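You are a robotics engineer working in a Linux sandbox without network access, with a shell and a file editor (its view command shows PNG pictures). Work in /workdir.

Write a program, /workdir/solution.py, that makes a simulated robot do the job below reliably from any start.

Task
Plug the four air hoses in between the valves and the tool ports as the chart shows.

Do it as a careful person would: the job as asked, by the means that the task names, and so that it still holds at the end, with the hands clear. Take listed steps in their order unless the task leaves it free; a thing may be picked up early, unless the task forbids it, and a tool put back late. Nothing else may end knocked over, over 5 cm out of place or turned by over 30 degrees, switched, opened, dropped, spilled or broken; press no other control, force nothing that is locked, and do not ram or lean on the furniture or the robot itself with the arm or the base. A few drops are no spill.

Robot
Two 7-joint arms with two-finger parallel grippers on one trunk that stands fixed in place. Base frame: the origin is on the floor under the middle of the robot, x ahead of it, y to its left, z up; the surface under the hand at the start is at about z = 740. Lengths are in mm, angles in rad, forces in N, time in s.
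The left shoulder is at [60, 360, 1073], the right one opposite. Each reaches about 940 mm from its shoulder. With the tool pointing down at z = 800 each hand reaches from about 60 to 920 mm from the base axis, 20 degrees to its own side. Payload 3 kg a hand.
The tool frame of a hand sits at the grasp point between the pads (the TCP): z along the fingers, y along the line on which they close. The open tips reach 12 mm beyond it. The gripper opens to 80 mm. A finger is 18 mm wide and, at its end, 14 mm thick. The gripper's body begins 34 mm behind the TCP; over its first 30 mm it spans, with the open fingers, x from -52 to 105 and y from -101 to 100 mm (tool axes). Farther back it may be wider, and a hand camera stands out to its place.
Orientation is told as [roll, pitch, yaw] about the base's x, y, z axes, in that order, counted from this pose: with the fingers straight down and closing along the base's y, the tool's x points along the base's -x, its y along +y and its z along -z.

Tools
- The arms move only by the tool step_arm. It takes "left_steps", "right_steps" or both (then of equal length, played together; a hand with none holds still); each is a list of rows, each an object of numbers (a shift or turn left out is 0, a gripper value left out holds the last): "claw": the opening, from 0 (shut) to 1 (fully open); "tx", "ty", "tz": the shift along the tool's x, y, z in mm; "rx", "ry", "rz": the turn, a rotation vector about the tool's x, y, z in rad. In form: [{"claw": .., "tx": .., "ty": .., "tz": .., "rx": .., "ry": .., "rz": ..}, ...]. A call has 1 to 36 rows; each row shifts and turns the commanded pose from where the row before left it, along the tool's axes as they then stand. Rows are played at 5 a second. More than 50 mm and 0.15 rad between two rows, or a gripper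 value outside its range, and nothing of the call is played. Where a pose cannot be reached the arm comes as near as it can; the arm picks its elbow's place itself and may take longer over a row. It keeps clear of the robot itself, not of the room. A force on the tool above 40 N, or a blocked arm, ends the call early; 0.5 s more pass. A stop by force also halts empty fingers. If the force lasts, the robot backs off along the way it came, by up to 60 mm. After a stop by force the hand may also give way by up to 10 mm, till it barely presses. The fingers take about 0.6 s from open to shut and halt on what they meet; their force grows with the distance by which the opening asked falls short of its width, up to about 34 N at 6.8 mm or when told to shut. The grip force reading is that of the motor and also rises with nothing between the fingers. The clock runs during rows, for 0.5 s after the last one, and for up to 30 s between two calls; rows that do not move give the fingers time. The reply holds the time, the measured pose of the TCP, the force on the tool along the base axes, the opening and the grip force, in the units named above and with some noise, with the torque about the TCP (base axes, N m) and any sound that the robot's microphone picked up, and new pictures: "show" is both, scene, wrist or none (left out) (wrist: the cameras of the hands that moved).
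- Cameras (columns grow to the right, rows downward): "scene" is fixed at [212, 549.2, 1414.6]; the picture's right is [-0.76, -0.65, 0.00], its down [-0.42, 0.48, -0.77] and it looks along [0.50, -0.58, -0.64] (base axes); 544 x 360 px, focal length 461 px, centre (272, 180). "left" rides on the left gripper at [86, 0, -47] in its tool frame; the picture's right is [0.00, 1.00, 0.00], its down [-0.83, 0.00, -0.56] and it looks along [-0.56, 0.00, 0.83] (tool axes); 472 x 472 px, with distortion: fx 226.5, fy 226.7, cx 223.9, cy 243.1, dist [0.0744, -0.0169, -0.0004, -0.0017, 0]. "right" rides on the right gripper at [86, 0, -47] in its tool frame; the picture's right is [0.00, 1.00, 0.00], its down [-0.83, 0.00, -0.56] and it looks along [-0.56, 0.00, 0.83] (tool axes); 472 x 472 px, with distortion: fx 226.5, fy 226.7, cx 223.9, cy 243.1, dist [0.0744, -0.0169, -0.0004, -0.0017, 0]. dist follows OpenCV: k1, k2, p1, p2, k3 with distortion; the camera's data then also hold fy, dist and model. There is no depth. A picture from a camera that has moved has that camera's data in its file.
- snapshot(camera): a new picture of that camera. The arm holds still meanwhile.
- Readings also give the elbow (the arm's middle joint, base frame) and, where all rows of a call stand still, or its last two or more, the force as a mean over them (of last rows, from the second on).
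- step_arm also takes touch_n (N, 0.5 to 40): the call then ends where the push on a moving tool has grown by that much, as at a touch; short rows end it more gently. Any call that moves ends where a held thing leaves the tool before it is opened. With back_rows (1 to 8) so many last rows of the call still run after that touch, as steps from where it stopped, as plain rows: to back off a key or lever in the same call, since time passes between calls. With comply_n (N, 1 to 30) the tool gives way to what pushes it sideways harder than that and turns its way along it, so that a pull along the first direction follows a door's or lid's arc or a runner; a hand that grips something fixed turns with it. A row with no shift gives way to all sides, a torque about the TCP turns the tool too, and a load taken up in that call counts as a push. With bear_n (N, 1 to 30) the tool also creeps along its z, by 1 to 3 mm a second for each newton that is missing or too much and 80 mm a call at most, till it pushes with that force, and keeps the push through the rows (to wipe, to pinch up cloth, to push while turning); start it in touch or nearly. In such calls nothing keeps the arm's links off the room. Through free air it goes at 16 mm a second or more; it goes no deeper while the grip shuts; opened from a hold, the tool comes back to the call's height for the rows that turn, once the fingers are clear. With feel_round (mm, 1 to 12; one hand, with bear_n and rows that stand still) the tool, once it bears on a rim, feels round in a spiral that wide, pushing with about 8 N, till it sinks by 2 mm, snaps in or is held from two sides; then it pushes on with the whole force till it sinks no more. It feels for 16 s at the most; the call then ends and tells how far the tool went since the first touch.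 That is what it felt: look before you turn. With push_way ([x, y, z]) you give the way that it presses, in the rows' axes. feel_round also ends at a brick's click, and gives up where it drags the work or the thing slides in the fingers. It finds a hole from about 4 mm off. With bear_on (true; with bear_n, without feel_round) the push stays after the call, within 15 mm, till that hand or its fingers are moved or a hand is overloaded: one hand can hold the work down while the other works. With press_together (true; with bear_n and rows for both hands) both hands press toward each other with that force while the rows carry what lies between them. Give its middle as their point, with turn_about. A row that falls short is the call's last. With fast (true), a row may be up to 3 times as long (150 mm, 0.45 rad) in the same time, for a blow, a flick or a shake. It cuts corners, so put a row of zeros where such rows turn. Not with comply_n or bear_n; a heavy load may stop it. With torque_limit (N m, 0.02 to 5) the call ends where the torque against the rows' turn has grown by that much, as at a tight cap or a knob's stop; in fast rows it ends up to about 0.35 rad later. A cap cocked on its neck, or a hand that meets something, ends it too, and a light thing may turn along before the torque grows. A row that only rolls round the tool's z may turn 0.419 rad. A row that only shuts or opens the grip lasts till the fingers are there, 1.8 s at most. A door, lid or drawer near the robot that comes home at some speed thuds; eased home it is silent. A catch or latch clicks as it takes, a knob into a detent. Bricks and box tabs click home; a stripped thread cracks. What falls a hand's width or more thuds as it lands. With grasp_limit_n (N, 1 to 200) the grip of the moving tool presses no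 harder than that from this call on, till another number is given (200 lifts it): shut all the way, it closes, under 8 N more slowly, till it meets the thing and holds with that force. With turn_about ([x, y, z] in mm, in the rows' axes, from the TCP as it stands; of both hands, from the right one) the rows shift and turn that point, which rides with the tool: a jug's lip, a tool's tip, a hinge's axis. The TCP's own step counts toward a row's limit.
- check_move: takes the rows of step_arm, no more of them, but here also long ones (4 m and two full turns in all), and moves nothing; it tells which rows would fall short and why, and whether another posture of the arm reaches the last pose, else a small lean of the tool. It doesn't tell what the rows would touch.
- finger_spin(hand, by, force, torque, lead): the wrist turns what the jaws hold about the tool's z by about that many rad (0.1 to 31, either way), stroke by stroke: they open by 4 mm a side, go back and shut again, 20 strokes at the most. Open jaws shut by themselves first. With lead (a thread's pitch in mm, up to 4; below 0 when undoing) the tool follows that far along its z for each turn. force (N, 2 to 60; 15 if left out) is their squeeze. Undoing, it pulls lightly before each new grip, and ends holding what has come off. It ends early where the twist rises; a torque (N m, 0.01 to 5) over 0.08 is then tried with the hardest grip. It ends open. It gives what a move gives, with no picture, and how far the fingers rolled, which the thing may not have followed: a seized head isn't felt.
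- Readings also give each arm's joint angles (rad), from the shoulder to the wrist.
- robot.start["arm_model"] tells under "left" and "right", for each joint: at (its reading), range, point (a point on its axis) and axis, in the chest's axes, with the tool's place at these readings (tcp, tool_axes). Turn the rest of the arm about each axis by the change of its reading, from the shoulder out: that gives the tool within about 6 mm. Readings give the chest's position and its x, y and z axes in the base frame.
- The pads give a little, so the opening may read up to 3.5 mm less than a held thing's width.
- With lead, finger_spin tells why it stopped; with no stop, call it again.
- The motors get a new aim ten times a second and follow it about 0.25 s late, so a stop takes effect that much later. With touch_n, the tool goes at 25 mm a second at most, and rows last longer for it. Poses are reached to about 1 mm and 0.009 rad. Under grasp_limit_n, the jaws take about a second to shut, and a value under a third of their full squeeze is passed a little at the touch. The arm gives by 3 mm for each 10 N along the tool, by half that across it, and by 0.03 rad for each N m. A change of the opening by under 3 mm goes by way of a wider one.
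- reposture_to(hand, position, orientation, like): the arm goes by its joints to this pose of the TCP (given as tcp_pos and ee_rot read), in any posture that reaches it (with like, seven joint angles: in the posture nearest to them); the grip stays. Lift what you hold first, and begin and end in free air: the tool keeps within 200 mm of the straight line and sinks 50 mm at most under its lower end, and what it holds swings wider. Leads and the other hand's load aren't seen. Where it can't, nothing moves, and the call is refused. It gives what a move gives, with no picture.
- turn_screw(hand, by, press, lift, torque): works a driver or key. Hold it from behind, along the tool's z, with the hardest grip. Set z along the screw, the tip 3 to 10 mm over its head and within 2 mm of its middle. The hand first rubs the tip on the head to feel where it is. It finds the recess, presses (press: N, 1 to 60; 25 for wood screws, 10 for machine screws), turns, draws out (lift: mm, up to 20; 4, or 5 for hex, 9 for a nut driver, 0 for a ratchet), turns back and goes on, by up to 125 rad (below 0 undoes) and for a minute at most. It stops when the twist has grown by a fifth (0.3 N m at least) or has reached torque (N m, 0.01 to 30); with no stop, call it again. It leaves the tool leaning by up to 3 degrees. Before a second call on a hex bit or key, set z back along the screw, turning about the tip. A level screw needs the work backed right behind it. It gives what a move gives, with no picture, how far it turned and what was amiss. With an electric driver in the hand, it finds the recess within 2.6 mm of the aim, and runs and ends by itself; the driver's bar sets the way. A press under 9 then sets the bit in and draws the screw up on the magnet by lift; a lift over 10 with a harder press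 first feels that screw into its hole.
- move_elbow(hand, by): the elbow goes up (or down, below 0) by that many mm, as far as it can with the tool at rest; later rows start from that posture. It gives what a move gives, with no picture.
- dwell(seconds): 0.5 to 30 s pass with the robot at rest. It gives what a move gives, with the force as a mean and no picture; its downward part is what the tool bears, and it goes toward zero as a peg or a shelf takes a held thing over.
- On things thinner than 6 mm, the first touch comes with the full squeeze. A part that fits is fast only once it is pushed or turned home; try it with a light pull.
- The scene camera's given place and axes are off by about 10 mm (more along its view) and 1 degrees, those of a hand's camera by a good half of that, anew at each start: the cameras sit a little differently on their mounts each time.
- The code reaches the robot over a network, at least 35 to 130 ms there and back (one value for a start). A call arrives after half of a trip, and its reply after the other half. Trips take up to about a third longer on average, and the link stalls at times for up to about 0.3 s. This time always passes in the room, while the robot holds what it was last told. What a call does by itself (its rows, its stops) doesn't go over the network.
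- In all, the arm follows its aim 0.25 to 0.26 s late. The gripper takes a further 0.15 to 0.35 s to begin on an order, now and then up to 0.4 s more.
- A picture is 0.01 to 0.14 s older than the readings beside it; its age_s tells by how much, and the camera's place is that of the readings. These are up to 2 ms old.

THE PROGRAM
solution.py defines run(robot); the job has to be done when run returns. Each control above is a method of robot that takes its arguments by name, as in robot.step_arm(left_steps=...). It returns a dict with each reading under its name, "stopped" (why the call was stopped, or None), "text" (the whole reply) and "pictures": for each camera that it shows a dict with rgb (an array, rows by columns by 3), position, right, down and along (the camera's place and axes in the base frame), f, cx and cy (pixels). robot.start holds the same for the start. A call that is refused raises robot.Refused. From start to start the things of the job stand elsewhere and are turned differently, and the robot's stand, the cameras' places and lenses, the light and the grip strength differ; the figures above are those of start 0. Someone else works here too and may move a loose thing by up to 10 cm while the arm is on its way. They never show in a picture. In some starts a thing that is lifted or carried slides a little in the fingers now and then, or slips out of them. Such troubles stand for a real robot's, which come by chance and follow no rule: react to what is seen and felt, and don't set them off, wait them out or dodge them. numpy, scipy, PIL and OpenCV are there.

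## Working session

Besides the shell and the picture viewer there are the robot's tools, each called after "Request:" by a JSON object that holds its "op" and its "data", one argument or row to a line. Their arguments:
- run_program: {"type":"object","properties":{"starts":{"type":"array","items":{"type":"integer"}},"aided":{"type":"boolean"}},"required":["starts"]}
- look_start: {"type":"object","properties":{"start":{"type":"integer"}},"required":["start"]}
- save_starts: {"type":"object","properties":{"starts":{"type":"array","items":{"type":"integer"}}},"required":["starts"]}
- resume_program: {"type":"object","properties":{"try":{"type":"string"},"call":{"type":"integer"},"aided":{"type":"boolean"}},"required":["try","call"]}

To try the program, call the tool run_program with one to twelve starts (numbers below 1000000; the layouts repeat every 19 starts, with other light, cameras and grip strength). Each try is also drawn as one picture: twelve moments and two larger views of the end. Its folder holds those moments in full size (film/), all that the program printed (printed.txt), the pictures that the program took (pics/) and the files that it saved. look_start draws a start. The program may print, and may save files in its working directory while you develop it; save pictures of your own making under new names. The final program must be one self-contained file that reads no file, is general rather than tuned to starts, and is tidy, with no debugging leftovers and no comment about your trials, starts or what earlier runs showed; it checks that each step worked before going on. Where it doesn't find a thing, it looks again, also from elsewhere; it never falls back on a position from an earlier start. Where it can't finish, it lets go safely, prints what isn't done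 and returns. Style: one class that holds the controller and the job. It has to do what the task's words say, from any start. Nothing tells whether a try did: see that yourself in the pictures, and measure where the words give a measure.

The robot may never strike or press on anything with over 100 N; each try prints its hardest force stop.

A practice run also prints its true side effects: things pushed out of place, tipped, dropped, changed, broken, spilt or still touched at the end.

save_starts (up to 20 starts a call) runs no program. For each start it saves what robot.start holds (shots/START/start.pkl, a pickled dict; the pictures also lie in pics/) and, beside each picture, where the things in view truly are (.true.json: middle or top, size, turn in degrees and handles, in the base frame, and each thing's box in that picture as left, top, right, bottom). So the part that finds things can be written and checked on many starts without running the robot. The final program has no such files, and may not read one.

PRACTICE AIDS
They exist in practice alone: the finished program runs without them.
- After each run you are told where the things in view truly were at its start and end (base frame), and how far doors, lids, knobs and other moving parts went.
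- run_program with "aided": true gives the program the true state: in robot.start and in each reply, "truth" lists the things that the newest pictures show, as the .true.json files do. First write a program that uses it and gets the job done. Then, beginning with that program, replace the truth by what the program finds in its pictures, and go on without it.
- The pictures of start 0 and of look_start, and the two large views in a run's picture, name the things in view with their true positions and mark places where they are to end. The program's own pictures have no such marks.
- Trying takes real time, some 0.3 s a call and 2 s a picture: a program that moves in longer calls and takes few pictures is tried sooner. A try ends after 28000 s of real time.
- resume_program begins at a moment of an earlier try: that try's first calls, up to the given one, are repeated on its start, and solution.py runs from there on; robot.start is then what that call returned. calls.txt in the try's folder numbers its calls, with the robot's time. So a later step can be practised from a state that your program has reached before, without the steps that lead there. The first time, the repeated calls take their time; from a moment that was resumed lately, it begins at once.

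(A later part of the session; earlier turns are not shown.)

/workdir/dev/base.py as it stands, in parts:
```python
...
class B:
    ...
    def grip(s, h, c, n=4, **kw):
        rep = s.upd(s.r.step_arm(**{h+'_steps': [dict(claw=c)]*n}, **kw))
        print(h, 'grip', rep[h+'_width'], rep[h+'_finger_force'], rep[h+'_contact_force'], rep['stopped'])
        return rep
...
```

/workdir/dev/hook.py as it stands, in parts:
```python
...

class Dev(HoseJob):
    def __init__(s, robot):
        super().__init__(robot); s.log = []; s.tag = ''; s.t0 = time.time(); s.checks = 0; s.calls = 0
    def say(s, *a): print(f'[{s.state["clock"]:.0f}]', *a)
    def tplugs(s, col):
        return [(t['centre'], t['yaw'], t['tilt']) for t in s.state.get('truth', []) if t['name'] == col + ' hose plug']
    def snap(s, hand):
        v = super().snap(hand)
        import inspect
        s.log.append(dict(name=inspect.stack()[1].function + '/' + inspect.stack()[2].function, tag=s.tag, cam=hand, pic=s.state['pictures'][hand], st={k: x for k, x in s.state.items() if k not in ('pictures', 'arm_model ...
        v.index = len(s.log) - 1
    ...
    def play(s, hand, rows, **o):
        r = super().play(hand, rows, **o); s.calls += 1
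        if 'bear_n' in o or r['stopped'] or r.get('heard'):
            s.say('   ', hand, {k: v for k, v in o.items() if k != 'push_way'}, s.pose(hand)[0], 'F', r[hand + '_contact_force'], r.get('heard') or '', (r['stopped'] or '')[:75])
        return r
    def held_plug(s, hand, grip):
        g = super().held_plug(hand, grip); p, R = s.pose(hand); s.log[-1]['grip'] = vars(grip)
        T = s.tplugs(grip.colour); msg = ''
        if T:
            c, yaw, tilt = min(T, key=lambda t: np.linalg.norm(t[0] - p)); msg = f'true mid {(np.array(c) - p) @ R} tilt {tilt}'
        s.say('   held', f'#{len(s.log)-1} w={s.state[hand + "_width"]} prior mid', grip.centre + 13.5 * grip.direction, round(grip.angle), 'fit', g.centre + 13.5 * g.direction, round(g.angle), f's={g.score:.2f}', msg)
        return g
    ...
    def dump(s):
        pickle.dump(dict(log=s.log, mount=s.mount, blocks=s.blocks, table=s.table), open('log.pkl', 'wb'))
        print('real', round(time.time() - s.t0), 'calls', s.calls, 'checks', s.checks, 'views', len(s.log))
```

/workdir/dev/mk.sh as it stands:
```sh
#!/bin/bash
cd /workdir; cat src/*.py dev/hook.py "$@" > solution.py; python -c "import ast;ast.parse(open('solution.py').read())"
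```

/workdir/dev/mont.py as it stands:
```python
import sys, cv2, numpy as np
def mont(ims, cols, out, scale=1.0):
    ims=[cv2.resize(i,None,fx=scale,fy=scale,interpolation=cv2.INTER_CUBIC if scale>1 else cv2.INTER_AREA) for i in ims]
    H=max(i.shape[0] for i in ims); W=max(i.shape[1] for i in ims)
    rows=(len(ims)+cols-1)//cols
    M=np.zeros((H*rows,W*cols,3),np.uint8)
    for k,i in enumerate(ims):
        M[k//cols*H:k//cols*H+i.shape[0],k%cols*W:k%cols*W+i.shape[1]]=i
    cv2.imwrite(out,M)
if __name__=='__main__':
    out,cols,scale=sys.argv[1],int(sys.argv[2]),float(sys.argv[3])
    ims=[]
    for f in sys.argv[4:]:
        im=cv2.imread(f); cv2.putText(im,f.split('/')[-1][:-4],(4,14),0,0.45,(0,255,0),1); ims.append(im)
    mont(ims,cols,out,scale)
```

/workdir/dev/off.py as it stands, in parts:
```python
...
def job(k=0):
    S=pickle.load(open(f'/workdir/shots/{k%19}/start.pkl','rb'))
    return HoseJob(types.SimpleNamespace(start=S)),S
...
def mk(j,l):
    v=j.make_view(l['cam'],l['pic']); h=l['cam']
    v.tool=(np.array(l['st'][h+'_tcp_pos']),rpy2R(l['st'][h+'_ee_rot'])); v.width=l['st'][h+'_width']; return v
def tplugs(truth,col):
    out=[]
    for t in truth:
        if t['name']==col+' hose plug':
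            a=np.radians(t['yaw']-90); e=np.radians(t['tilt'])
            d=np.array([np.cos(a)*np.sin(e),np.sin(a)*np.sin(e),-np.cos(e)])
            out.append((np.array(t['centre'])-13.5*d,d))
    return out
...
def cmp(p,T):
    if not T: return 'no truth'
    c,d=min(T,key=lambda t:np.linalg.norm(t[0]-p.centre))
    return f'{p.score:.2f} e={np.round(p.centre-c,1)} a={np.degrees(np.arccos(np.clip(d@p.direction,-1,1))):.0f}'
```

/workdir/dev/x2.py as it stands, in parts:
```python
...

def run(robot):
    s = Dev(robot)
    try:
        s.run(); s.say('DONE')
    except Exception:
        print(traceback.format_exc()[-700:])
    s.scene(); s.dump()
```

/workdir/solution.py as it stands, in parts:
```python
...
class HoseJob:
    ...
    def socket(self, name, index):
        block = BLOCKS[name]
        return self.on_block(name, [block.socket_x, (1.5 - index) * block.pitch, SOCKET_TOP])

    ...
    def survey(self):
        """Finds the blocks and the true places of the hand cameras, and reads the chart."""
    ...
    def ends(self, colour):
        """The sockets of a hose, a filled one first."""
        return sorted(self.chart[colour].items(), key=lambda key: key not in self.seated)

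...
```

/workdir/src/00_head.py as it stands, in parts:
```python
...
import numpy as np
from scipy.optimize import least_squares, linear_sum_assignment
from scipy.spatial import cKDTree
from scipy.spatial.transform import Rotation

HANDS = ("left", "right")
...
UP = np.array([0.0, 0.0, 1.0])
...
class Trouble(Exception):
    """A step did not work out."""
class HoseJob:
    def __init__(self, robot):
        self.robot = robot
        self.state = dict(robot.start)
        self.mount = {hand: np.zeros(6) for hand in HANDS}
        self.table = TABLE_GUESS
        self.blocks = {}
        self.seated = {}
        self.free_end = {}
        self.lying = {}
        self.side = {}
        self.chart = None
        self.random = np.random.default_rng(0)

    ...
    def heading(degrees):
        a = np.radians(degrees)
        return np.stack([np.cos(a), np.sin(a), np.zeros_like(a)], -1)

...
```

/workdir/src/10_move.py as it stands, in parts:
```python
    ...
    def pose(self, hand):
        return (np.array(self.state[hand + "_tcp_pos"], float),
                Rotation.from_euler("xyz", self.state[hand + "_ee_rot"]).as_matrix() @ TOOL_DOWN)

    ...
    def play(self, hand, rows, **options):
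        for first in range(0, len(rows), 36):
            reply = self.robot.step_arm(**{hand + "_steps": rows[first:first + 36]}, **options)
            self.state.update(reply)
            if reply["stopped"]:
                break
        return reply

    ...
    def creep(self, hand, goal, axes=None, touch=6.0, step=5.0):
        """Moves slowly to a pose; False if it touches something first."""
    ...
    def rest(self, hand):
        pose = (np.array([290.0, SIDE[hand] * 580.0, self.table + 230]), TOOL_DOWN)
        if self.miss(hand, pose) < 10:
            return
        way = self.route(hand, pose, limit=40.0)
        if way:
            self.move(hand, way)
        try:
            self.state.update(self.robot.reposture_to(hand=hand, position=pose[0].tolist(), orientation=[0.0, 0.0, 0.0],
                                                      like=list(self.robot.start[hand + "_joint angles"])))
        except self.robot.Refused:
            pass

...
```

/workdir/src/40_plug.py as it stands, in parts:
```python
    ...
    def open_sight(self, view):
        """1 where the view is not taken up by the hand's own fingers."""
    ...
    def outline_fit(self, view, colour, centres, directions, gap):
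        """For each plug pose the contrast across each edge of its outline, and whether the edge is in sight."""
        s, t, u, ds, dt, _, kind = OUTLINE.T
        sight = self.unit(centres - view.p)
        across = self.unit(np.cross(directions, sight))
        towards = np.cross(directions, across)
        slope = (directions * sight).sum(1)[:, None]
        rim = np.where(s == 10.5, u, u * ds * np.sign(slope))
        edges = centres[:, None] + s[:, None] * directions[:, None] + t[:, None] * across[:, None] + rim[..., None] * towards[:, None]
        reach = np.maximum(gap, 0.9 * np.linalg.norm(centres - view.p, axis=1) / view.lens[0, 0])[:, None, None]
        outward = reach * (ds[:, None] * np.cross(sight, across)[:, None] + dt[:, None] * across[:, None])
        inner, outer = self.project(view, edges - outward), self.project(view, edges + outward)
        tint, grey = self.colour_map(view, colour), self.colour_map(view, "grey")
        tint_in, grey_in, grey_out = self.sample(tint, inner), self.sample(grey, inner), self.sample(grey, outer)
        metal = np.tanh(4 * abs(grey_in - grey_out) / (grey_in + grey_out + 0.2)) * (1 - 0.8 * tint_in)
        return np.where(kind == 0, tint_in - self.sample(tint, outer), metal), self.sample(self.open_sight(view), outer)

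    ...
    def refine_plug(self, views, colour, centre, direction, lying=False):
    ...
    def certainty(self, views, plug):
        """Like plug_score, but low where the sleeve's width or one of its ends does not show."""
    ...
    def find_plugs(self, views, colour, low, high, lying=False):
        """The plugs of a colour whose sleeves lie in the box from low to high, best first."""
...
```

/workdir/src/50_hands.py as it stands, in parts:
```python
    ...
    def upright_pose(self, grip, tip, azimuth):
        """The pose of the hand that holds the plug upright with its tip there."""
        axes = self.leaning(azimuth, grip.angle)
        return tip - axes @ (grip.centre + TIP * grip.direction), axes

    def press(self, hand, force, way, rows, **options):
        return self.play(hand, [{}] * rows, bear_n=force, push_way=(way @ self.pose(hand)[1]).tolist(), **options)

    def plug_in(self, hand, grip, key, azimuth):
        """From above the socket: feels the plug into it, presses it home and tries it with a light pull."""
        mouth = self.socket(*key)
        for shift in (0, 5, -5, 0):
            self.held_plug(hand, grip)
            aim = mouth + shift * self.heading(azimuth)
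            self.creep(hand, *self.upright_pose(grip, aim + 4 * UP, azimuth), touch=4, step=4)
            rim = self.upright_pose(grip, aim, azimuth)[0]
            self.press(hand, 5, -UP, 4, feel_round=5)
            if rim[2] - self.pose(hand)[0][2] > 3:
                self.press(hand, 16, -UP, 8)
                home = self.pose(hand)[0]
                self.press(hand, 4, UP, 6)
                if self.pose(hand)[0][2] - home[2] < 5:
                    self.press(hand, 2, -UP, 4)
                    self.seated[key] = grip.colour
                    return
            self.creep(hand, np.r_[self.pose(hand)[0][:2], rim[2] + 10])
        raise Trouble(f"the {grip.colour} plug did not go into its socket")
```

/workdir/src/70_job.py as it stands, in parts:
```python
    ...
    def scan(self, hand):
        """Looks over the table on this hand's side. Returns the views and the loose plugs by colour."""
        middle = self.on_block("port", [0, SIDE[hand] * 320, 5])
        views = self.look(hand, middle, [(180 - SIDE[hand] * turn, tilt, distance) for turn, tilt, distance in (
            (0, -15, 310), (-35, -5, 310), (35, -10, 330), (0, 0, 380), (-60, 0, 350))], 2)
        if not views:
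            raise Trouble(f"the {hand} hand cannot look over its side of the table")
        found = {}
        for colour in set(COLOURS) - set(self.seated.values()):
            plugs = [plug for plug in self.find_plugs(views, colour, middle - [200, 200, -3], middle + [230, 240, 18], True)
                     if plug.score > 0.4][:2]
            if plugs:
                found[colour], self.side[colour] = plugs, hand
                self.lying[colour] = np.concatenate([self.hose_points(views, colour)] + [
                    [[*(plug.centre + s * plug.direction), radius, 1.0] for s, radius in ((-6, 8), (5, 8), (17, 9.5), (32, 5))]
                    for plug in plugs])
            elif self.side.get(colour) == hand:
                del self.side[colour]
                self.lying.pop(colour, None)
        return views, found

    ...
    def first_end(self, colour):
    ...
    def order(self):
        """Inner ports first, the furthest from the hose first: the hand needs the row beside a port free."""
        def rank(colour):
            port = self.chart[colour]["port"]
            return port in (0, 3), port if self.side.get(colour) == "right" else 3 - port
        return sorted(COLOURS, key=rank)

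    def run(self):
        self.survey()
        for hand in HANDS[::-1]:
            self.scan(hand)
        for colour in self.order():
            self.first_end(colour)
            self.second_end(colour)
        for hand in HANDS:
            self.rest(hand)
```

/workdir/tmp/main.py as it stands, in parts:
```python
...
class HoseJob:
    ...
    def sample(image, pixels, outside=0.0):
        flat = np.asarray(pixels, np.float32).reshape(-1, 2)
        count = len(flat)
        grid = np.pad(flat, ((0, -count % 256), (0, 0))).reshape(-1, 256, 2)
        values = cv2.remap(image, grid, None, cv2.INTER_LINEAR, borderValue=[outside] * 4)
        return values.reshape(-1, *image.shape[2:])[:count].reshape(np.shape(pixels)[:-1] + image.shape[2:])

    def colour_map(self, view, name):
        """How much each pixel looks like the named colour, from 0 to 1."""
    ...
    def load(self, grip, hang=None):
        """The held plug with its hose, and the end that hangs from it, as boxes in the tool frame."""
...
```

```bash
cd /workdir && cat tmp/t3.py; cat > tmp/t7.py <<'EOF'
import sys; sys.path.insert(0,'/workdir/dev')
from off import *
D=pickle.load(open('runs/015_start0/log.pkl','rb')); j,S=job(0); j.mount,j.blocks,j.table=D['mount'],D['blocks'],D['table']
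ims=[]
for i in (30,28,11,17):
    v=mk(j,D['log'][i]); g=j.colour_map(v,'black')
    top=v.rgb.max(2).astype(np.float32); top=cv2.GaussianBlur(top,(0,0),0.6)
    bg=cv2.blur(cv2.morphologyEx(top,cv2.MORPH_CLOSE,np.ones((55,55))),(9,9))
    rel=np.clip((0.75-top/(bg+3))/0.4,0,1)
    ims+=[v.rgb[...,::-1]]+[np.dstack([(m*255).astype(np.uint8)]*3) for m in (g,rel)]
mont([np.ascontiguousarray(i[::-1,::-1]) for i in ims],6,'tmp/m.png',0.6)
EOF
python tmp/t7.py
```

```text
import sys; sys.path.insert(0,'dev')
from off import *
cal=pickle.load(open('tmp/cal012.pkl','rb')); ims=[]
for k in cal:
    j,S=job(k); L=pickle.load(open(f'runs/012_start{k}/log.pkl','rb')); j.mount,j.blocks,j.table=cal[k]
    for i,cols,sg in ((5,('red','yellow'),1),(11,('blue','black'),-1)):
        V=[mk(j,L[i]),mk(j,L[i+1])]; o=''
        for c in cols:
            t=time.time(); y=sorted([-45+sg*130,-45+sg*520])
            P=j.find_plugs(V,c,[540,y[0],j.table+8],[900,y[1],j.table+23],True); T=tplugs(L[i]['st']['truth'],c)
            o+=f'{c}: '+' '.join(f'{p.score:.2f}'+('' if min(np.linalg.norm(t[0]-p.centre) for t in T)<5 else 'x') for p in P[:3])+'  '
        print(k,o,cols[0],'over',[j.covers(v,*cols) for v in V],cols[1],'over',[j.covers(v,*cols[::-1]) for v in V])
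```

View /workdir/tmp/m.png

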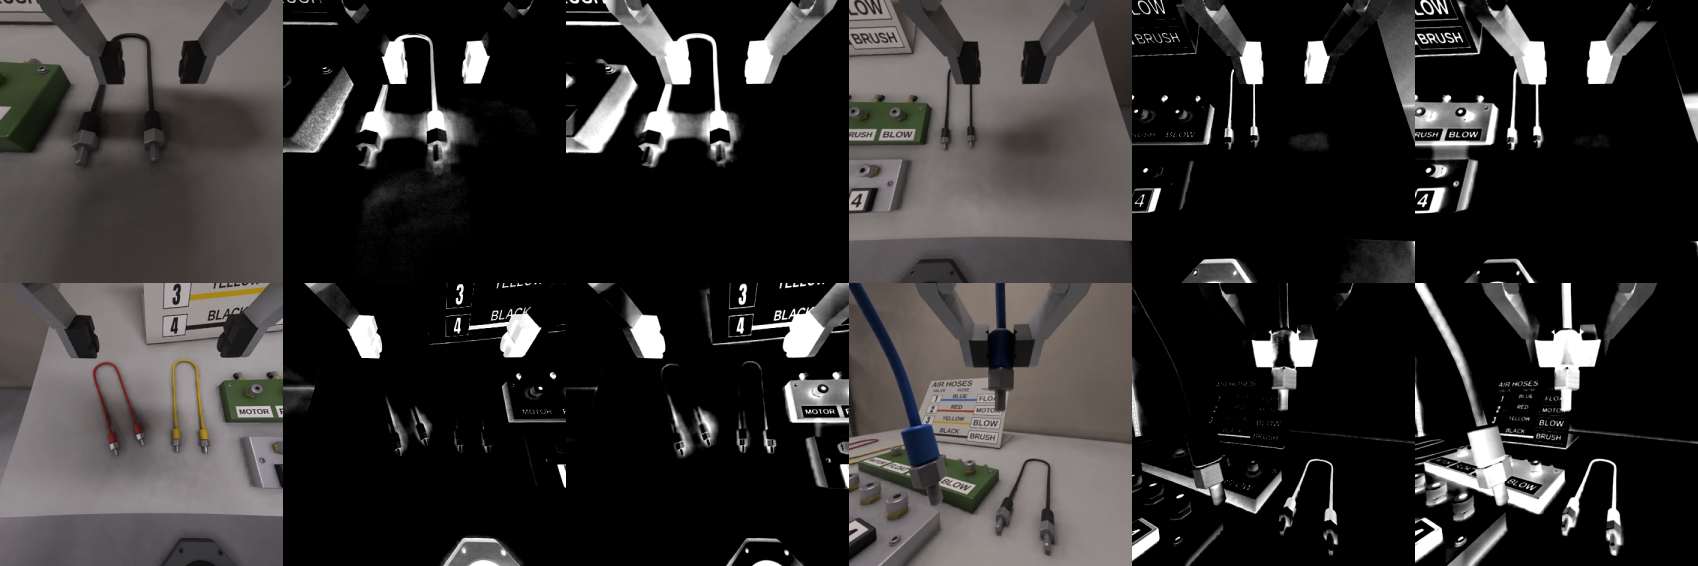

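```bash
cd /workdir && python - <<'EOF'
import re
p='src/40_plug.py'; s=open(p).read()
old="""        return np.where(kind == 0, tint_in - self.sample(tint, outer), metal), self.sample(self.open_sight(view), outer)"""
new="""        if colour == "black":
            coloured = tint_in * np.tanh(1.8 * np.log((grey_out + 0.03) / (grey_in + 0.03)))
        else:
            coloured = tint_in - self.sample(tint, outer)
        return np.where(kind == 0, coloured, metal), self.sample(self.open_sight(view), outer)"""
assert old in s; open(p,'w').write(s.replace(old,new))
EOF
python tmp/t3.py; cat > tmp/t7.py <<'EOF'
import sys; sys.path.insert(0,'/workdir/dev')
from off import *
D=pickle.load(open('runs/015_start0/log.pkl','rb')); j,S=job(0); j.mount,j.blocks,j.table=D['mount'],D['blocks'],D['table']
L=D['log']; V=[mk(j,L[i]) for i in (28,29,30)]; T=tplugs(L[30]['st']['truth'],'black')
for c,d in T:
    p=j.refine_plug(V+V[2:],'black',c+[1,-1,0],d,True); print(cmp(p,T), j.certainty(V[2:],p))
    j2=Record(colour='black',centre=c,direction=d); print(np.round(j.outline_fit(V[2],'black',c[None],d[None],1.5)[0][0][:19],1))
V=[mk(j,L[i]) for i in (11,12)]
for p in j.find_plugs(V,'black',[540,70,j.table+8],[960,520,j.table+23],True): print(p.centre,p.score, np.round(j.outline_fit(V[0],'black',p.centre[None],p.direction[None],1.5)[0][0][:19],1))
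EOF
python tmp/t7.py
```

```text
0 red: 0.76 0.76  yellow: 0.73 0.71   red over [0, 0] yellow over [0, 0]
0 blue: 0.70 0.70 0.30x  black: 0.62 0.32x 0.18x   blue over [0, 0] black over [0, 0]
2 red: 0.71 0.71 0.18x  yellow: 0.59 0.56   red over [0, 0] yellow over [0, 0]
2 blue: 0.63 0.62 0.22x  black: 0.66 0.62   blue over [0, 0] black over [0, 0]
3 red: 0.60 0.44 0.27x  yellow: 0.63 0.62 0.23x   red over [3, 1] yellow over [35, 27]
3 blue: 0.62x 0.61x 0.35x  black: 0.60 0.60   blue over [1, 11] black over [4, 15]
4 red: 0.75 0.74  yellow: 0.64 0.58 0.23x   red over [0, 1] yellow over [2, 2]
4 blue: 0.73 0.73 0.29x  black: 0.72 0.35x 0.28x   blue over [0, 0] black over [0, 0]
9 red: 0.74 0.73 0.21x  yellow: 0.74 0.72 0.29x   red over [0, 0] yellow over [0, 0]
9 blue: 0.70 0.69 0.20x  black: 0.57 0.54 0.19x   blue over [0, 0] black over [0, 0]
11 red: 0.70 0.69 0.20x  yellow: 0.64 0.63 0.20x   red over [0, 0] yellow over [9, 9]
11 blue: 0.65 0.59  black: 0.73 0.67 0.23x   blue over [0, 0] black over [14, 12]
12 red: 0.77 0.72 0.20x  yellow: 0.74 0.72 0.28x   red over [0, 0] yellow over [0, 0]
12 blue: 0.69 0.68 0.29x  black: 0.72 0.66   blue over [18, 17] black over [1, 0]
13 red: 0.58 0.56 0.16x  yellow: 0.55 0.54   red over [9, 13] yellow over [0, 0]
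13 blue: 0.71 0.71 0.26x  black: 0.64 0.59   blue over [9, 6] black over [3, 3]
17 red: 0.77 0.77 0.19x  yellow: 0.68 0.67   red over [0, 0] yellow over [0, 0]
17 blue: 0.68 0.65 0.26x  black: 0.56 0.47 0.17x   blue over [12, 8] black over [0, 0]
18 red: 0.80 0.80 0.23x  yellow: 0.76 0.73 0.18x   red over [0, 0] yellow over [0, 0]
18 blue: 0.63 0.63 0.25x  black: 0.47 0.38   blue over [2, 0] black over [0, 0]
0.59 e=[-0.8  0.4  0.5] a=5 0.5160246090165205
[ 0.9  0.9  0.9  1.  -0.   1.   1.   1.   0.3  1.   1.   0.1  0.1  0.5  0.2  0.2  0.   0.6  0.4]
0.62 e=[ 0.   0.3 -0.5] a=1 0.6007839189638434
[ 0.8  0.7  0.6  0.5 -0.   1.   1.   0.9  0.2  1.   1.   0.8  0.7  0.3  0.5  0.4  0.6  0.2  0.2]
[953.22 211.71 760.36] 0.5096427277524563 [ 1.   1.   1.   0.5  0.   1.   1.   0.5 -0.   0.9  1.   0.   0.   0.1  0.1  0.   0.   0.1  0.4]
[950.61 174.26 763.9 ] 0.37026355564180347 [1.  1.  0.9 0.9 0.1 1.  1.  0.5 0.5 0.9 1.  0.  0.  0.  0.1 0.9 0.4 0.3 0.6]
[955.01 143.75 763.24] 0.30103868318090754 [-0.  -0.  -0.  -0.  -0.  -0.   0.   0.   1.   0.9  0.5  0.1  0.1  0.   0.   0.   0.   0.   0. ]
[823.52  66.5  743.17] 0.14539769693960608 [0.  0.6 1.  0.8 0.  0.8 1.  0.  0.  0.  0.  0.1 0.1 0.  0.8 0.2 0.5 0.6 0.1]
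[815.75  75.67 755.46] 0.12026082721932194 [0.  0.4 1.  0.3 0.  0.8 0.9 0.  0.  0.  0.  0.1 0.  0.  0.7 0.8 0.6 0.  0.5]
```

```bash
cd /workdir && python - <<'EOF'
def rep(p,old,new):
    s=open(p).read(); assert s.count(old)==1,(p,old,s.count(old)); open(p,'w').write(s.replace(old,new))
rep('src/00_head.py',"from scipy.optimize import least_squares, linear_sum_assignment\nfrom scipy.spatial import cKDTree\n","from scipy.optimize import least_squares\n")
rep('src/00_head.py',"        self.mount = {","        self.posture = {hand: list(robot.start[hand + \"_joint angles\"]) for hand in HANDS}\n        self.mount = {")
rep('src/10_move.py','like=list(self.robot.start[hand + "_joint angles"])','like=self.posture[hand]')
s=open('src/50_hands.py').read(); i=s.index("    def plug_in(")
s=s[:i]+'''    def push_home(self, hand, mouth):
        """Presses the plug in, rocking it if it jams, until it withstands a light pull."""
        for rock in (0, 0.08, -0.16):
            if rock:
                p, axes = self.pose(hand)
                self.play(hand, [{"ry": rock / 4}] * 4, turn_about=((mouth - p) @ axes).tolist(), touch_n=12)
            self.press(hand, 27, -UP, 8)
            home = self.pose(hand)[0]
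            self.press(hand, 4, UP, 6)
            holds = self.pose(hand)[0][2] - home[2] < 1.8 and self.state[hand + "_contact_force"][2] < -3
            self.press(hand, 2, -UP, 4)
            if holds:
                return True
        return False

    def plug_in(self, hand, grip, key, azimuth):
        """From above the socket: feels the plug into it and presses it home."""
        mouth = self.socket(*key)
        for shift in (0, 5, -5, 0):
            self.held_plug(hand, grip)
            aim = mouth + shift * self.heading(azimuth)
            self.creep(hand, *self.upright_pose(grip, aim + 4 * UP, azimuth), touch=4, step=4)
            rim = self.upright_pose(grip, aim, azimuth)[0]
            self.press(hand, 5, -UP, 4, feel_round=5)
            if rim[2] - self.pose(hand)[0][2] > 3 and self.push_home(hand, mouth):
                self.seated[key] = grip.colour
                return
            self.creep(hand, np.r_[self.pose(hand)[0][:2], rim[2] + 10])
        raise Trouble(f"the {grip.colour} plug did not go into its socket")

'''
open('src/50_hands.py','w').write(s)
rep('src/70_job.py','middle + [230, 240, 18]','middle + [180, 240, 18]')
s=open('src/70_job.py').read(); i=s.index("    def run(self):")
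s=s[:i]+'''    def connect(self, colour):
        if colour not in self.seated.values():
            self.first_end(colour)
        if self.ends(colour)[1] not in self.seated:
            self.second_end(colour)

    def run(self):
        self.survey()
        for hand in HANDS[::-1]:
            self.scan(hand)
        self.work()

    def work(self):
        for colour in self.order():
            self.connect(colour)
        for hand in HANDS:
            self.rest(hand)

'''
open('src/70_job.py','w').write(s)

s=open('dev/hook.py').read()
s=s.replace('''class Dev(HoseJob):
    def __init__(s, robot):
        super().__init__(robot); s.log = []''','''RESUME = None
KEEP = ('posture', 'mount', 'table', 'blocks', 'seated', 'free_end', 'lying', 'side', 'chart')


class Counter:
    def __init__(s, robot): s.robot, s.n, s.start, s.Refused = robot, 0, robot.start, robot.Refused
    def __getattr__(s, name):
        def call(**k):
            s.n += 1
            return getattr(s.robot, name)(**k)
        return call


class Dev(HoseJob):
    def check(s, name):
        st = {k: getattr(s, k) for k in KEEP}
        st['free_end'] = {c: Record(**{k: v for k, v in vars(p).items() if k != 'views'}) for c, p in s.free_end.items()}
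        s.marks[s.robot.n] = pickle.dumps(st); s.say('==', name, 'call', s.robot.n)
    def __init__(s, robot):
        super().__init__(Counter(robot)); s.marks = {}
        if RESUME:
            import base64, zlib
            s.robot.n = RESUME[0]; vars(s).update(pickle.loads(zlib.decompress(base64.b64decode(RESUME[1]))))
        s.log = []''')
s=s.replace("dict(log=s.log,","dict(log=s.log, marks=s.marks,")
s=s.replace("if 'bear_n' in o or r['stopped'] or r.get('heard'):","if o.get('bear_n', 0) > 2 or (r['stopped'] and o.get('touch_n', 9) > 3) or r.get('heard'):")
s=s.replace("(r['stopped'] or '')[:75]","(r['stopped'] or '')[30:110]")
open('dev/hook.py','w').write(s)
s=open('dev/x2.py').read()
s=s.replace('''

def run(robot):''','''    def first_end(s, colour):
        s.check('first ' + colour); super().first_end(colour)
    def second_end(s, colour):
        s.check('second ' + colour); super().second_end(colour)


def run(robot):''').replace("s.run(); s.say('DONE')","(s.work if RESUME else s.run)(); s.say('END')").replace("[-700:]","[-400:]")
open('dev/x2.py','w').write(s)
open('dev/rs.sh','w').write('''#!/bin/bash
# rs.sh RUN CALL [extra]: build solution.py resuming with the program state at that checkpoint
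cd /workdir; dev/mk.sh ${3:-dev/x2.py}
python - "$1" "$2" <<'E'
import sys,pickle,base64,zlib
m=pickle.load(open(f'runs/{sys.argv[1]}/log.pkl','rb'))['marks']; n=int(sys.argv[2])
s=open('solution.py').read().replace('RESUME = None',f'RESUME = ({n}, {base64.b64encode(zlib.compress(m[n])).decode()!r})')
open('solution.py','w').write(s)
E
''')
EOF
chmod +x dev/rs.sh; dev/mk.sh dev/x2.py
```

```text
(no output)
```

Request:
{"op": "run_program", "data": {
  "starts": [0,4],
  "aided": true
}}

```text
start 0: the program ran to its end; ended at 739 s after 533 calls; force stops 0; side effects: none; picture: runs/017_start0/film.png
truly, at the start (base frame, mm): blue air hose middle [722.0, -226.0, 762.0]; blue hose plug middle [600.0, -240.0, 748.0], turned -65.0 degrees; blue hose plug middle [623.0, -291.0, 748.0], turned -66.0 degrees; red air hose middle [784.0, 363.0, 744.0]; red hose plug middle [660.0, 347.0, 748.0], turned -70.0 degrees; red hose plug middle [680.0, 295.0, 748.0], turned -70.0 degrees; yellow air hose middle [788.0, 187.0, 744.0]; yellow hose plug middle [667.0, 218.0, 748.0], turned -91.0 degrees; yellow hose plug middle [666.0, 162.0, 748.0], turned -91.0 degrees; black air hose middle [843.0, -272.0, 744.0]; black hose plug middle [720.0, -253.0, 748.0], turned -86.0 degrees; black hose plug middle [724.0, -309.0, 748.0], turned -86.0 degrees
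truly, at the end (base frame, mm): blue air hose middle [712.0, -7.0, 912.0]; blue hose plug middle [653.0, 40.0, 797.0], turned -32.0 degrees; blue hose plug middle [764.0, -12.0, 797.0], turned -34.0 degrees; red air hose middle [703.0, 24.0, 914.0]; red hose plug middle [764.0, 64.0, 797.0], turned -169.0 degrees; red hose plug middle [652.0, -20.0, 796.0], turned -122.0 degrees; yellow air hose middle [711.0, -130.0, 915.0]; yellow hose plug middle [653.0, -80.0, 797.0], turned -99.0 degrees; yellow hose plug middle [764.0, -164.0, 797.0], turned -52.0 degrees; black air hose middle [713.0, -122.0, 913.0]; black hose plug middle [653.0, -140.0, 797.0], turned -10.0 degrees; black hose plug middle [764.0, -88.0, 797.0], turned -29.0 degrees
6] F [3.5, 1.8, -3.5]  
[593] SEATED yellow ('port', 3)
[597] == first red call 442
[616] scan left #64 {'red': [([673.0, 351.0], 200, 0.73), ([692.0, 299.0], 200, 0.71)]}
[616]   plan red [55.  5.] 0.3 ('port', 0) 110.0 [715.7  50.5 763.9] left 110.0 2s
[616]   plan red [-55.   5.] 2.2 ('valve', 1) 190.0 [617.4  36.2 778.5] left 200.0 2s
[616] take left red [676.3 352.3 755.8] az 200 tilt 42 w 36.0 cost 0.1
[636]    held #67 w=14.8 prior mid [ 7.7  0.  16.8] 48 fit [ 4.5  1.1 17.3] 39 s=0.28 true mid [ 7.3 -0.2 16.6] tilt 90
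[642]    held #68 w=14.8 prior mid [ 7.7  0.  16.8] 48 fit [ 5.5 -0.6 17.4] 46 s=0.31 true mid [ 7.2  0.3 16.2] tilt 0
[644]    hang #69 [ 63.7  -7.2 -66.6] [([681.0, 356.0, 918.0], -70.0, 0), ([709.0, 293.0, 850.0], -69.0, 14)]
[644]   plan red [ 63.7  -7.2 -66.6] 0.7 ('port', 0) 100.0 [715.7  50.5 763.9] left 110.0 2s
[653]    hang #70 [ 55.3   3.9 -64.7] [([777.0, 67.0, 925.0], -170.0, 0), ([710.0, 49.0, 857.0], -169.0, 14)]
[659] plug_in left red ('port', 0) 100.0
[660]    held #71 w=14.8 prior mid [ 7.7  0.  16.8] 48 fit [ 7.8  1.4 16. ] 44 s=0.23 true mid [ 7.1  0.  16.8] tilt 0
[668]     left {'bear_n': 5, 'feel_round': 5} [762.4  71.5 818.1] F [-0.8, 1.1, 1.3]  it sank and bears again, or is held from two sides; the commanded pose is now th
[670]     left {'bear_n': 27} [762.7  71.5 812. ] F [-7.1, 0.2, 27.6] snap 
[672]     left {'bear_n': 4} [762.5  71.  812.7] F [1.2, 2.1, -8.6]  
[673] SEATED red ('port', 0)
[679] == second red call 490
[688] free #[72, 73, 74] [722.1  59.3 787.7] [0.13, 0.08, -0.99] 0.83 [([764.0, 64.0, 797.0], -169.0, 1), ([722.0, 58.0, 788.0], -171.0, 9)]
[688] take left red [716.6  63.6 804.5] az 116 tilt 49 w 36.0 cost 0.0
[703]    held #76 w=14.6 prior mid [ 8.3  0.  16.2] 48 fit [ 9.7  1.2 15.7] 47 s=0.25 true mid [ 7.   0.  16.7] tilt 9
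[707]    held #77 w=14.6 prior mid [ 8.3  0.  16.2] 48 fit [ 7.4  0.8 15.8] 37 s=0.24 true mid [ 7.7 -0.  16.4] tilt 2
[713] plug_in left red ('valve', 1) 170.0
[714]    held #78 w=14.6 prior mid [ 8.3  0.  16.2] 48 fit [ 7.1  0.8 17.3] 44 s=0.39 true mid [ 7.  -0.1 16.4] tilt 2
[721]     left {'bear_n': 5, 'feel_round': 5} [643.7 -18.4 818.3] F [-0.3, -0.1, 1.5]  it sank and bears again, or is held from two sides; the commanded pose is now th
[723]     left {'bear_n': 27} [644.1 -18.7 812.3] F [-4.7, 3.2, 27.6] snap 
[724]     left {'bear_n': 4} [644.9 -18.6 812.3] F [4.1, -2.5, -5.4]  
[726] SEATED red ('valve', 1)
[739] END
real 646 calls 307 checks 128 views 79

start 4: the program ran to its end; ended at 381 s after 241 calls; force stops 0; side effects: none; picture: runs/017_start4/film.png
truly, at the start (base frame, mm): blue air hose middle [716.0, -236.0, 762.0]; blue hose plug middle [597.0, -261.0, 748.0], turned -63.0 degrees; blue hose plug middle [622.0, -311.0, 748.0], turned -63.0 degrees; red air hose middle [703.0, 208.0, 744.0]; red hose plug middle [581.0, 233.0, 748.0], turned -89.0 degrees; red hose plug middle [583.0, 177.0, 748.0], turned -88.0 degrees; yellow air hose middle [785.0, 143.0, 746.0]; yellow hose plug middle [683.0, 208.0, 748.0], turned -115.0 degrees; yellow hose plug middle [659.0, 157.0, 748.0], turned -115.0 degrees; black air hose middle [829.0, -295.0, 744.0]; black hose plug middle [708.0, -268.0, 748.0], turned -89.0 degrees; black hose plug middle [708.0, -324.0, 748.0], turned -89.0 degrees
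truly, at the end (base frame, mm): blue air hose middle [704.0, -2.0, 914.0]; blue hose plug middle [652.0, 40.0, 797.0], turned -27.0 degrees; blue hose plug middle [764.0, -12.0, 797.0], turned -30.0 degrees; red air hose middle [703.0, 208.0, 744.0]; red hose plug middle [581.0, 233.0, 748.0], turned -89.0 degrees; red hose plug middle [583.0, 177.0, 748.0], turned -88.0 degrees; yellow air hose middle [785.0, 143.0, 746.0]; yellow hose plug middle [683.0, 208.0, 748.0], turned -115.0 degrees; yellow hose plug middle [659.0, 157.0, 748.0], turned -115.0 degrees; black air hose middle [708.0, -129.0, 895.0]; black hose plug middle [652.0, -140.0, 797.0], turned 0.0 degrees; black hose plug middle [698.0, -131.0, 764.0], turned 1.0 degrees
  764.2] right 250.0 3s
[271]   plan black [55.  5.] 0.2 ('valve', 3) 280.0 [ 715.1 -132.7  764.2] right 280.0 3s
[271] take right black [ 620.6 -279.4  755.1] az 183 tilt 40 w 36.0 cost 0.2
[292]    held #34 w=15.1 prior mid [ 7.7  0.  16.8] 48 fit [ 0.9  0.8 19.3] 41 s=0.36 true mid [ 7.2 -0.  15.9] tilt 90
[300]    held #35 w=15.1 prior mid [ 7.7  0.  16.8] 48 fit [ 5.8  0.9 17.2] 51 s=0.37 true mid [ 7.3  0.2 15.8] tilt 2
[301]    hang #36 [ 63.5 -13.3 -68.5] [([627.0, -279.0, 920.0], -88.0, 2), ([642.0, -347.0, 850.0], -85.0, 14)]
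[301]   plan black [ 63.5 -13.3 -68.5] 0.0 ('valve', 3) 270.0 [ 715.1 -125.7  764.2] right 280.0 3s
[310]    hang #37 [ 63.8 -17.2 -68.6] [([652.0, -139.0, 924.0], -1.0, 2), ([720.0, -124.0, 854.0], 3.0, 14)]
[316] plug_in right black ('valve', 3) 270.0
[316]    held #38 w=15.1 prior mid [ 7.7  0.  16.8] 48 fit [ 8.2 -0.6 15.3] 47 s=0.37 true mid [ 7.5 -0.1 15.7] tilt 1
[324]     right {'bear_n': 5, 'feel_round': 5} [ 653.  -146.7  818.1] F [0.3, 0.2, 0.7]   it sank and bears again, or is held from two sides; the commanded pose is now t
[326]     right {'bear_n': 27} [ 653.1 -147.1  812.2] F [-7.9, -0.5, 26.0] snap 
[328]     right {'bear_n': 4} [ 652.8 -146.5  813.7] F [-0.4, -1.3, -4.7]  
[329] SEATED black ('valve', 3)
[335] == second black call 219
[343] free #[39, 40, 41] [ 698.  -129.7  762.2] [-0.27, 0.05, -0.96] 0.69 [([652.0, -140.0, 797.0], 0.0, 2), ([698.0, -131.0, 764.0], 1.0, 17)]
[343] take right black [ 707.4 -130.5  777.4] az 179 tilt 17 w 36.0 cost 2.2
[348] take right black [ 707.4 -130.5  777.4] az 179 tilt 17 w 26.0 cost 2.9
[351] take right black [ 707.4 -129.7  777.5] az 188 tilt 18 w 26.0 cost 4.6
[351] take right black [ 707.4 -129.7  777.5] az 188 tilt 18 w 36.0 cost 5.3
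[355] take left black [ 707.4 -130.5  777.4] az 179 tilt 17 w 36.0 cost 2.2
[366] take left black [ 707.4 -130.5  777.4] az 179 tilt 17 w 26.0 cost 2.9
[371] take left black [ 707.4 -129.7  777.5] az 188 tilt 18 w 26.0 cost 4.6
[371] take left black [ 707.4 -129.7  777.5] az 188 tilt 18 w 36.0 cost 5.3
second_end(colour)
    ~~~~~~~~~~~~~~~^^^^^^^^
  File "solution.py", line 1210, in second_end
    s.check('second ' + colour); super().second_end(colour)
                                 ~~~~~~~~~~~~~~~~~~^^^^^^^^
  File "solution.py", line 1086, in second_end
    raise Trouble(f"the free end of the {colour} hose cannot be taken")
<run_path>.Trouble: the free end of the black hose cannot be taken

real 335 calls 145 checks 43 views 42
```

```bash
cd /workdir; grep -E "plan|hang|free|take|drag|==|SEATED|plug_in|touch" runs/017_start0/printed.txt | cut -c1-170 | head -62; grep -E "plan|hang|free|take|drag|==|SEATED|plug_in|touch" runs/017_start4/printed.txt | cut -c1-170 | head -22
```

```text
[72] == first blue call 61
[86]   plan blue [55.  5.] 0.8 ('valve', 0) 170.0 [638.3  -1.7 763.9] right 170.0 4s
[86]   plan blue [55.  5.] 0.8 ('valve', 0) 170.0 [638.3  -1.7 763.9] right 170.0 4s
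[86] take right blue [ 638.  -284.4  754.9] az 205 tilt 41 w 36.0 cost 0.2
[119]    hang #18 [-34.4  20.5 -52.6] [([614.0, -246.0, 863.0], -65.0, 15), ([643.0, -282.0, 918.0], -62.0, 3)]
[119]   plan blue [-34.4  20.5 -52.6] 1.4 ('port', 1) 230.0 [722.7   9.3 763.9] left 110.0 4s
[129]    hang #19 [-38.8  11.5 -54.9] [([720.0, 19.0, 853.0], -40.0, 16), ([763.0, 3.0, 909.0], -35.0, 3)]
[135] plug_in right blue ('port', 1) 230.0
[149] SEATED blue ('port', 1)
[155] == second blue call 108
[179] free #[21, 22, 23] [726.7  11.8 788. ] [0.08, -0.1, -0.99] 0.82 [([727.0, 11.0, 788.0], -34.0, 8), ([764.0, -11.0, 797.0], -34.0, 2)]
[179] take left blue [725.6  14.3 805.3] az 67 tilt 44 w 36.0 cost 0.5
[199] plug_in left blue ('valve', 0) 70.0
[218] SEATED blue ('valve', 0)
[223] == first black call 150
[236]   plan black [55.  5.] 0.2 ('valve', 3) 280.0 [ 715.5 -133.   763.9] right 280.0 3s
[236]   plan black [-55.   5.] 0.5 ('port', 2) 290.0 [ 715.8 -108.9  763.9] right 250.0 2s
[236] drag black [ 737.2 -307.2  745.5] -> [ 591.3 -327.5  747.9] 160.0 25.0
[236] take right black [ 741.  -307.   752.5] az 182 tilt 4 w 36.0 cost 1.1
[275]   plan black [-55.   5.] 0.5 ('port', 2) 290.0 [ 715.8 -108.9  763.9] right 250.0 2s
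[275]   plan black [55.  5.] 0.2 ('valve', 3) 280.0 [ 715.5 -133.   763.9] right 280.0 3s
[275] take right black [ 592.8 -328.9  754.9] az 160 tilt 42 w 36.0 cost 0.4
[303]    hang #36 [-62.8  -7.4 -65.6] [([626.0, -270.0, 854.0], -111.0, 13), ([599.0, -331.0, 920.0], -110.0, 1)]
[303]   plan black [-62.8  -7.4 -65.6] 0.9 ('port', 2) 290.0 [ 715.8 -108.9  763.9] right 250.0 3s
[316]    hang #37 [-63.9 -10.1 -67.1] [([711.0, -51.0, 854.0], -31.0, 13), ([766.0, -91.0, 921.0], -30.0, 1)]
[322] plug_in right black ('port', 2) 240.0
[338] SEATED black ('port', 2)
[344] == second black call 252
[354] free #[39, 40, 41] [724.7 -60.  786.9] [0.06, -0.06, -1.0] 0.69 [([724.0, -60.0, 788.0], -30.0, 5), ([764.0, -88.0, 797.0], -30.0, 1)]
[354] take right black [727.5 -55.8 804.1] az 221 tilt 33 w 36.0 cost 1.0
[377] plug_in right black ('valve', 3) 250.0
[398] SEATED black ('valve', 3)
[403] == first yellow call 295
[417]   plan yellow [-55.   5.] 4.0 ('valve', 2) 190.0 [638.4 -37.9 763.9] right 190.0 3s
[417]   plan yellow [55.  5.] 2.5 ('valve', 2) 170.0 [ 617.4 -135.9  778.5] right 160.0 3s
[417] drag yellow [681.1 217.6 747.7] -> [615.4 220.1 747.9] 180.0 25.0
[417] take left yellow [684.3 217.6 752.9] az 180 tilt 3 w 36.0 cost 0.0
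[454]   plan yellow [-55.   5.] 4.0 ('valve', 2) 190.0 [638.4 -37.9 763.9] right 190.0 3s
[454]   plan yellow [55.  5.] 2.5 ('valve', 2) 170.0 [ 617.4 -135.9  778.5] right 160.0 2s
[454] take left yellow [617.3 220.1 754.9] az 183 tilt 42 w 36.0 cost 0.2
[485]    hang #54 [ 58.8  -3.5 -67. ] [([625.0, 222.0, 919.0], -87.0, 0), ([636.0, 154.0, 851.0], -86.0, 14)]
[485]   plan yellow [ 58.8  -3.5 -67. ] 2.5 ('valve', 2) 170.0 [ 638.4 -163.9  763.9] right 210.0 2s
[494]    hang #55 [ 63.5 -10.4 -70. ] [([644.0, -107.0, 921.0], -100.0, 1), ([640.0, -175.0, 851.0], -98.0, 14)]
[500] plug_in left yellow ('valve', 2) 170.0
[523] SEATED yellow ('valve', 2)
[528] == second yellow call 386
[552] free #[57, 58, 59] [ 636.1 -151.   788.2] [-0.14, -0.06, -0.99] 0.7 [([653.0, -80.0, 797.0], -100.0, 2), ([636.0, -151.0, 788.0], -102.0, 4)]
[552] take right yellow [ 632.1 -151.2  806. ] az 191 tilt 40 w 36.0 cost 0.0
[575] plug_in right yellow ('port', 3) 250.0
[593] SEATED yellow ('port', 3)
[597] == first red call 442
[616]   plan red [55.  5.] 0.3 ('port', 0) 110.0 [715.7  50.5 763.9] left 110.0 2s
[616]   plan red [-55.   5.] 2.2 ('valve', 1) 190.0 [617.4  36.2 778.5] left 200.0 2s
[616] take left red [676.3 352.3 755.8] az 200 tilt 42 w 36.0 cost 0.1
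[644]    hang #69 [ 63.7  -7.2 -66.6] [([681.0, 356.0, 918.0], -70.0, 0), ([709.0, 293.0, 850.0], -69.0, 14)]
[644]   plan red [ 63.7  -7.2 -66.6] 0.7 ('port', 0) 100.0 [715.7  50.5 763.9] left 110.0 2s
[653]    hang #70 [ 55.3   3.9 -64.7] [([777.0, 67.0, 925.0], -170.0, 0), ([710.0, 49.0, 857.0], -169.0, 14)]
[659] plug_in left red ('port', 0) 100.0
[673] SEATED red ('port', 0)
[679] == second red call 490
[688] free #[72, 73, 74] [722.1  59.3 787.7] [0.13, 0.08, -0.99] 0.83 [([764.0, 64.0, 797.0], -169.0, 1), ([722.0, 58.0, 788.0], -171.0, 9)]
[688] take left red [716.6  63.6 804.5] az 116 tilt 49 w 36.0 cost 0.0
[75] == first blue call 61
[90]   plan blue [55.  5.] 0.8 ('valve', 0) 170.0 [637.6  -1.4 764.2] right 170.0 6s
[90]   plan blue [55.  5.] 0.8 ('valve', 0) 170.0 [637.6  -1.4 764.2] right 170.0 5s
[90] take right blue [ 636.5 -303.7  755.1] az 208 tilt 41 w 36.0 cost 0.7
[125]    hang #18 [-51.7  17.2 -69.1] [([604.0, -258.0, 850.0], -59.0, 13), ([644.0, -300.0, 919.0], -62.0, 2)]
[125]   plan blue [-51.7  17.2 -69.1] 1.0 ('port', 1) 240.0 [715.1   9.8 764.2] left 110.0 4s
[136]    hang #19 [-49.4  16.9 -68.1] [([716.0, 17.0, 854.0], -27.0, 13), ([771.0, 0.0, 924.0], -30.0, 1)]
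[142] plug_in right blue ('port', 1) 240.0
[154] SEATED blue ('port', 1)
[159] == second blue call 108
[180] free #[21, 22, 23] [715.2   8.9 788.4] [0.01, -0.06, -1.0] 0.83 [([716.0, 7.0, 788.0], -27.0, 4), ([764.0, -12.0, 797.0], -29.0, 2)]
[180] take left blue [712.8  16.  804.9] az 110 tilt 51 w 36.0 cost 0.0
[201] plug_in left blue ('valve', 0) 110.0
[217] SEATED blue ('valve', 0)
[222] == first black call 149
[234]   plan black [-55.   5.] 0.5 ('port', 2) 290.0 [ 715.3 -108.4  764.2] right 250.0 4s
[234]   plan black [55.  5.] 0.2 ('valve', 3) 280.0 [ 715.1 -132.7  764.2] right 280.0 3s
[234] drag black [ 720.  -266.3  748.3] -> [ 615.9 -279.7  748.2] 180.0 25.0
[234] take right black [ 723.5 -266.3  753.3] az 180 tilt 0 w 36.0 cost 0.0
[271]   plan black [-55.   5.] 0.5 ('port', 2) 290.0 [ 715.3 -108.4  764.2] right 250.0 3s
[271]   plan black [55.  5.] 0.2 ('valve', 3) 280.0 [ 715.1 -132.7  764.2] right 280.0 3s
[271] take right black [ 620.6 -279.4  755.1] az 183 tilt 40 w 36.0 cost 0.2
```

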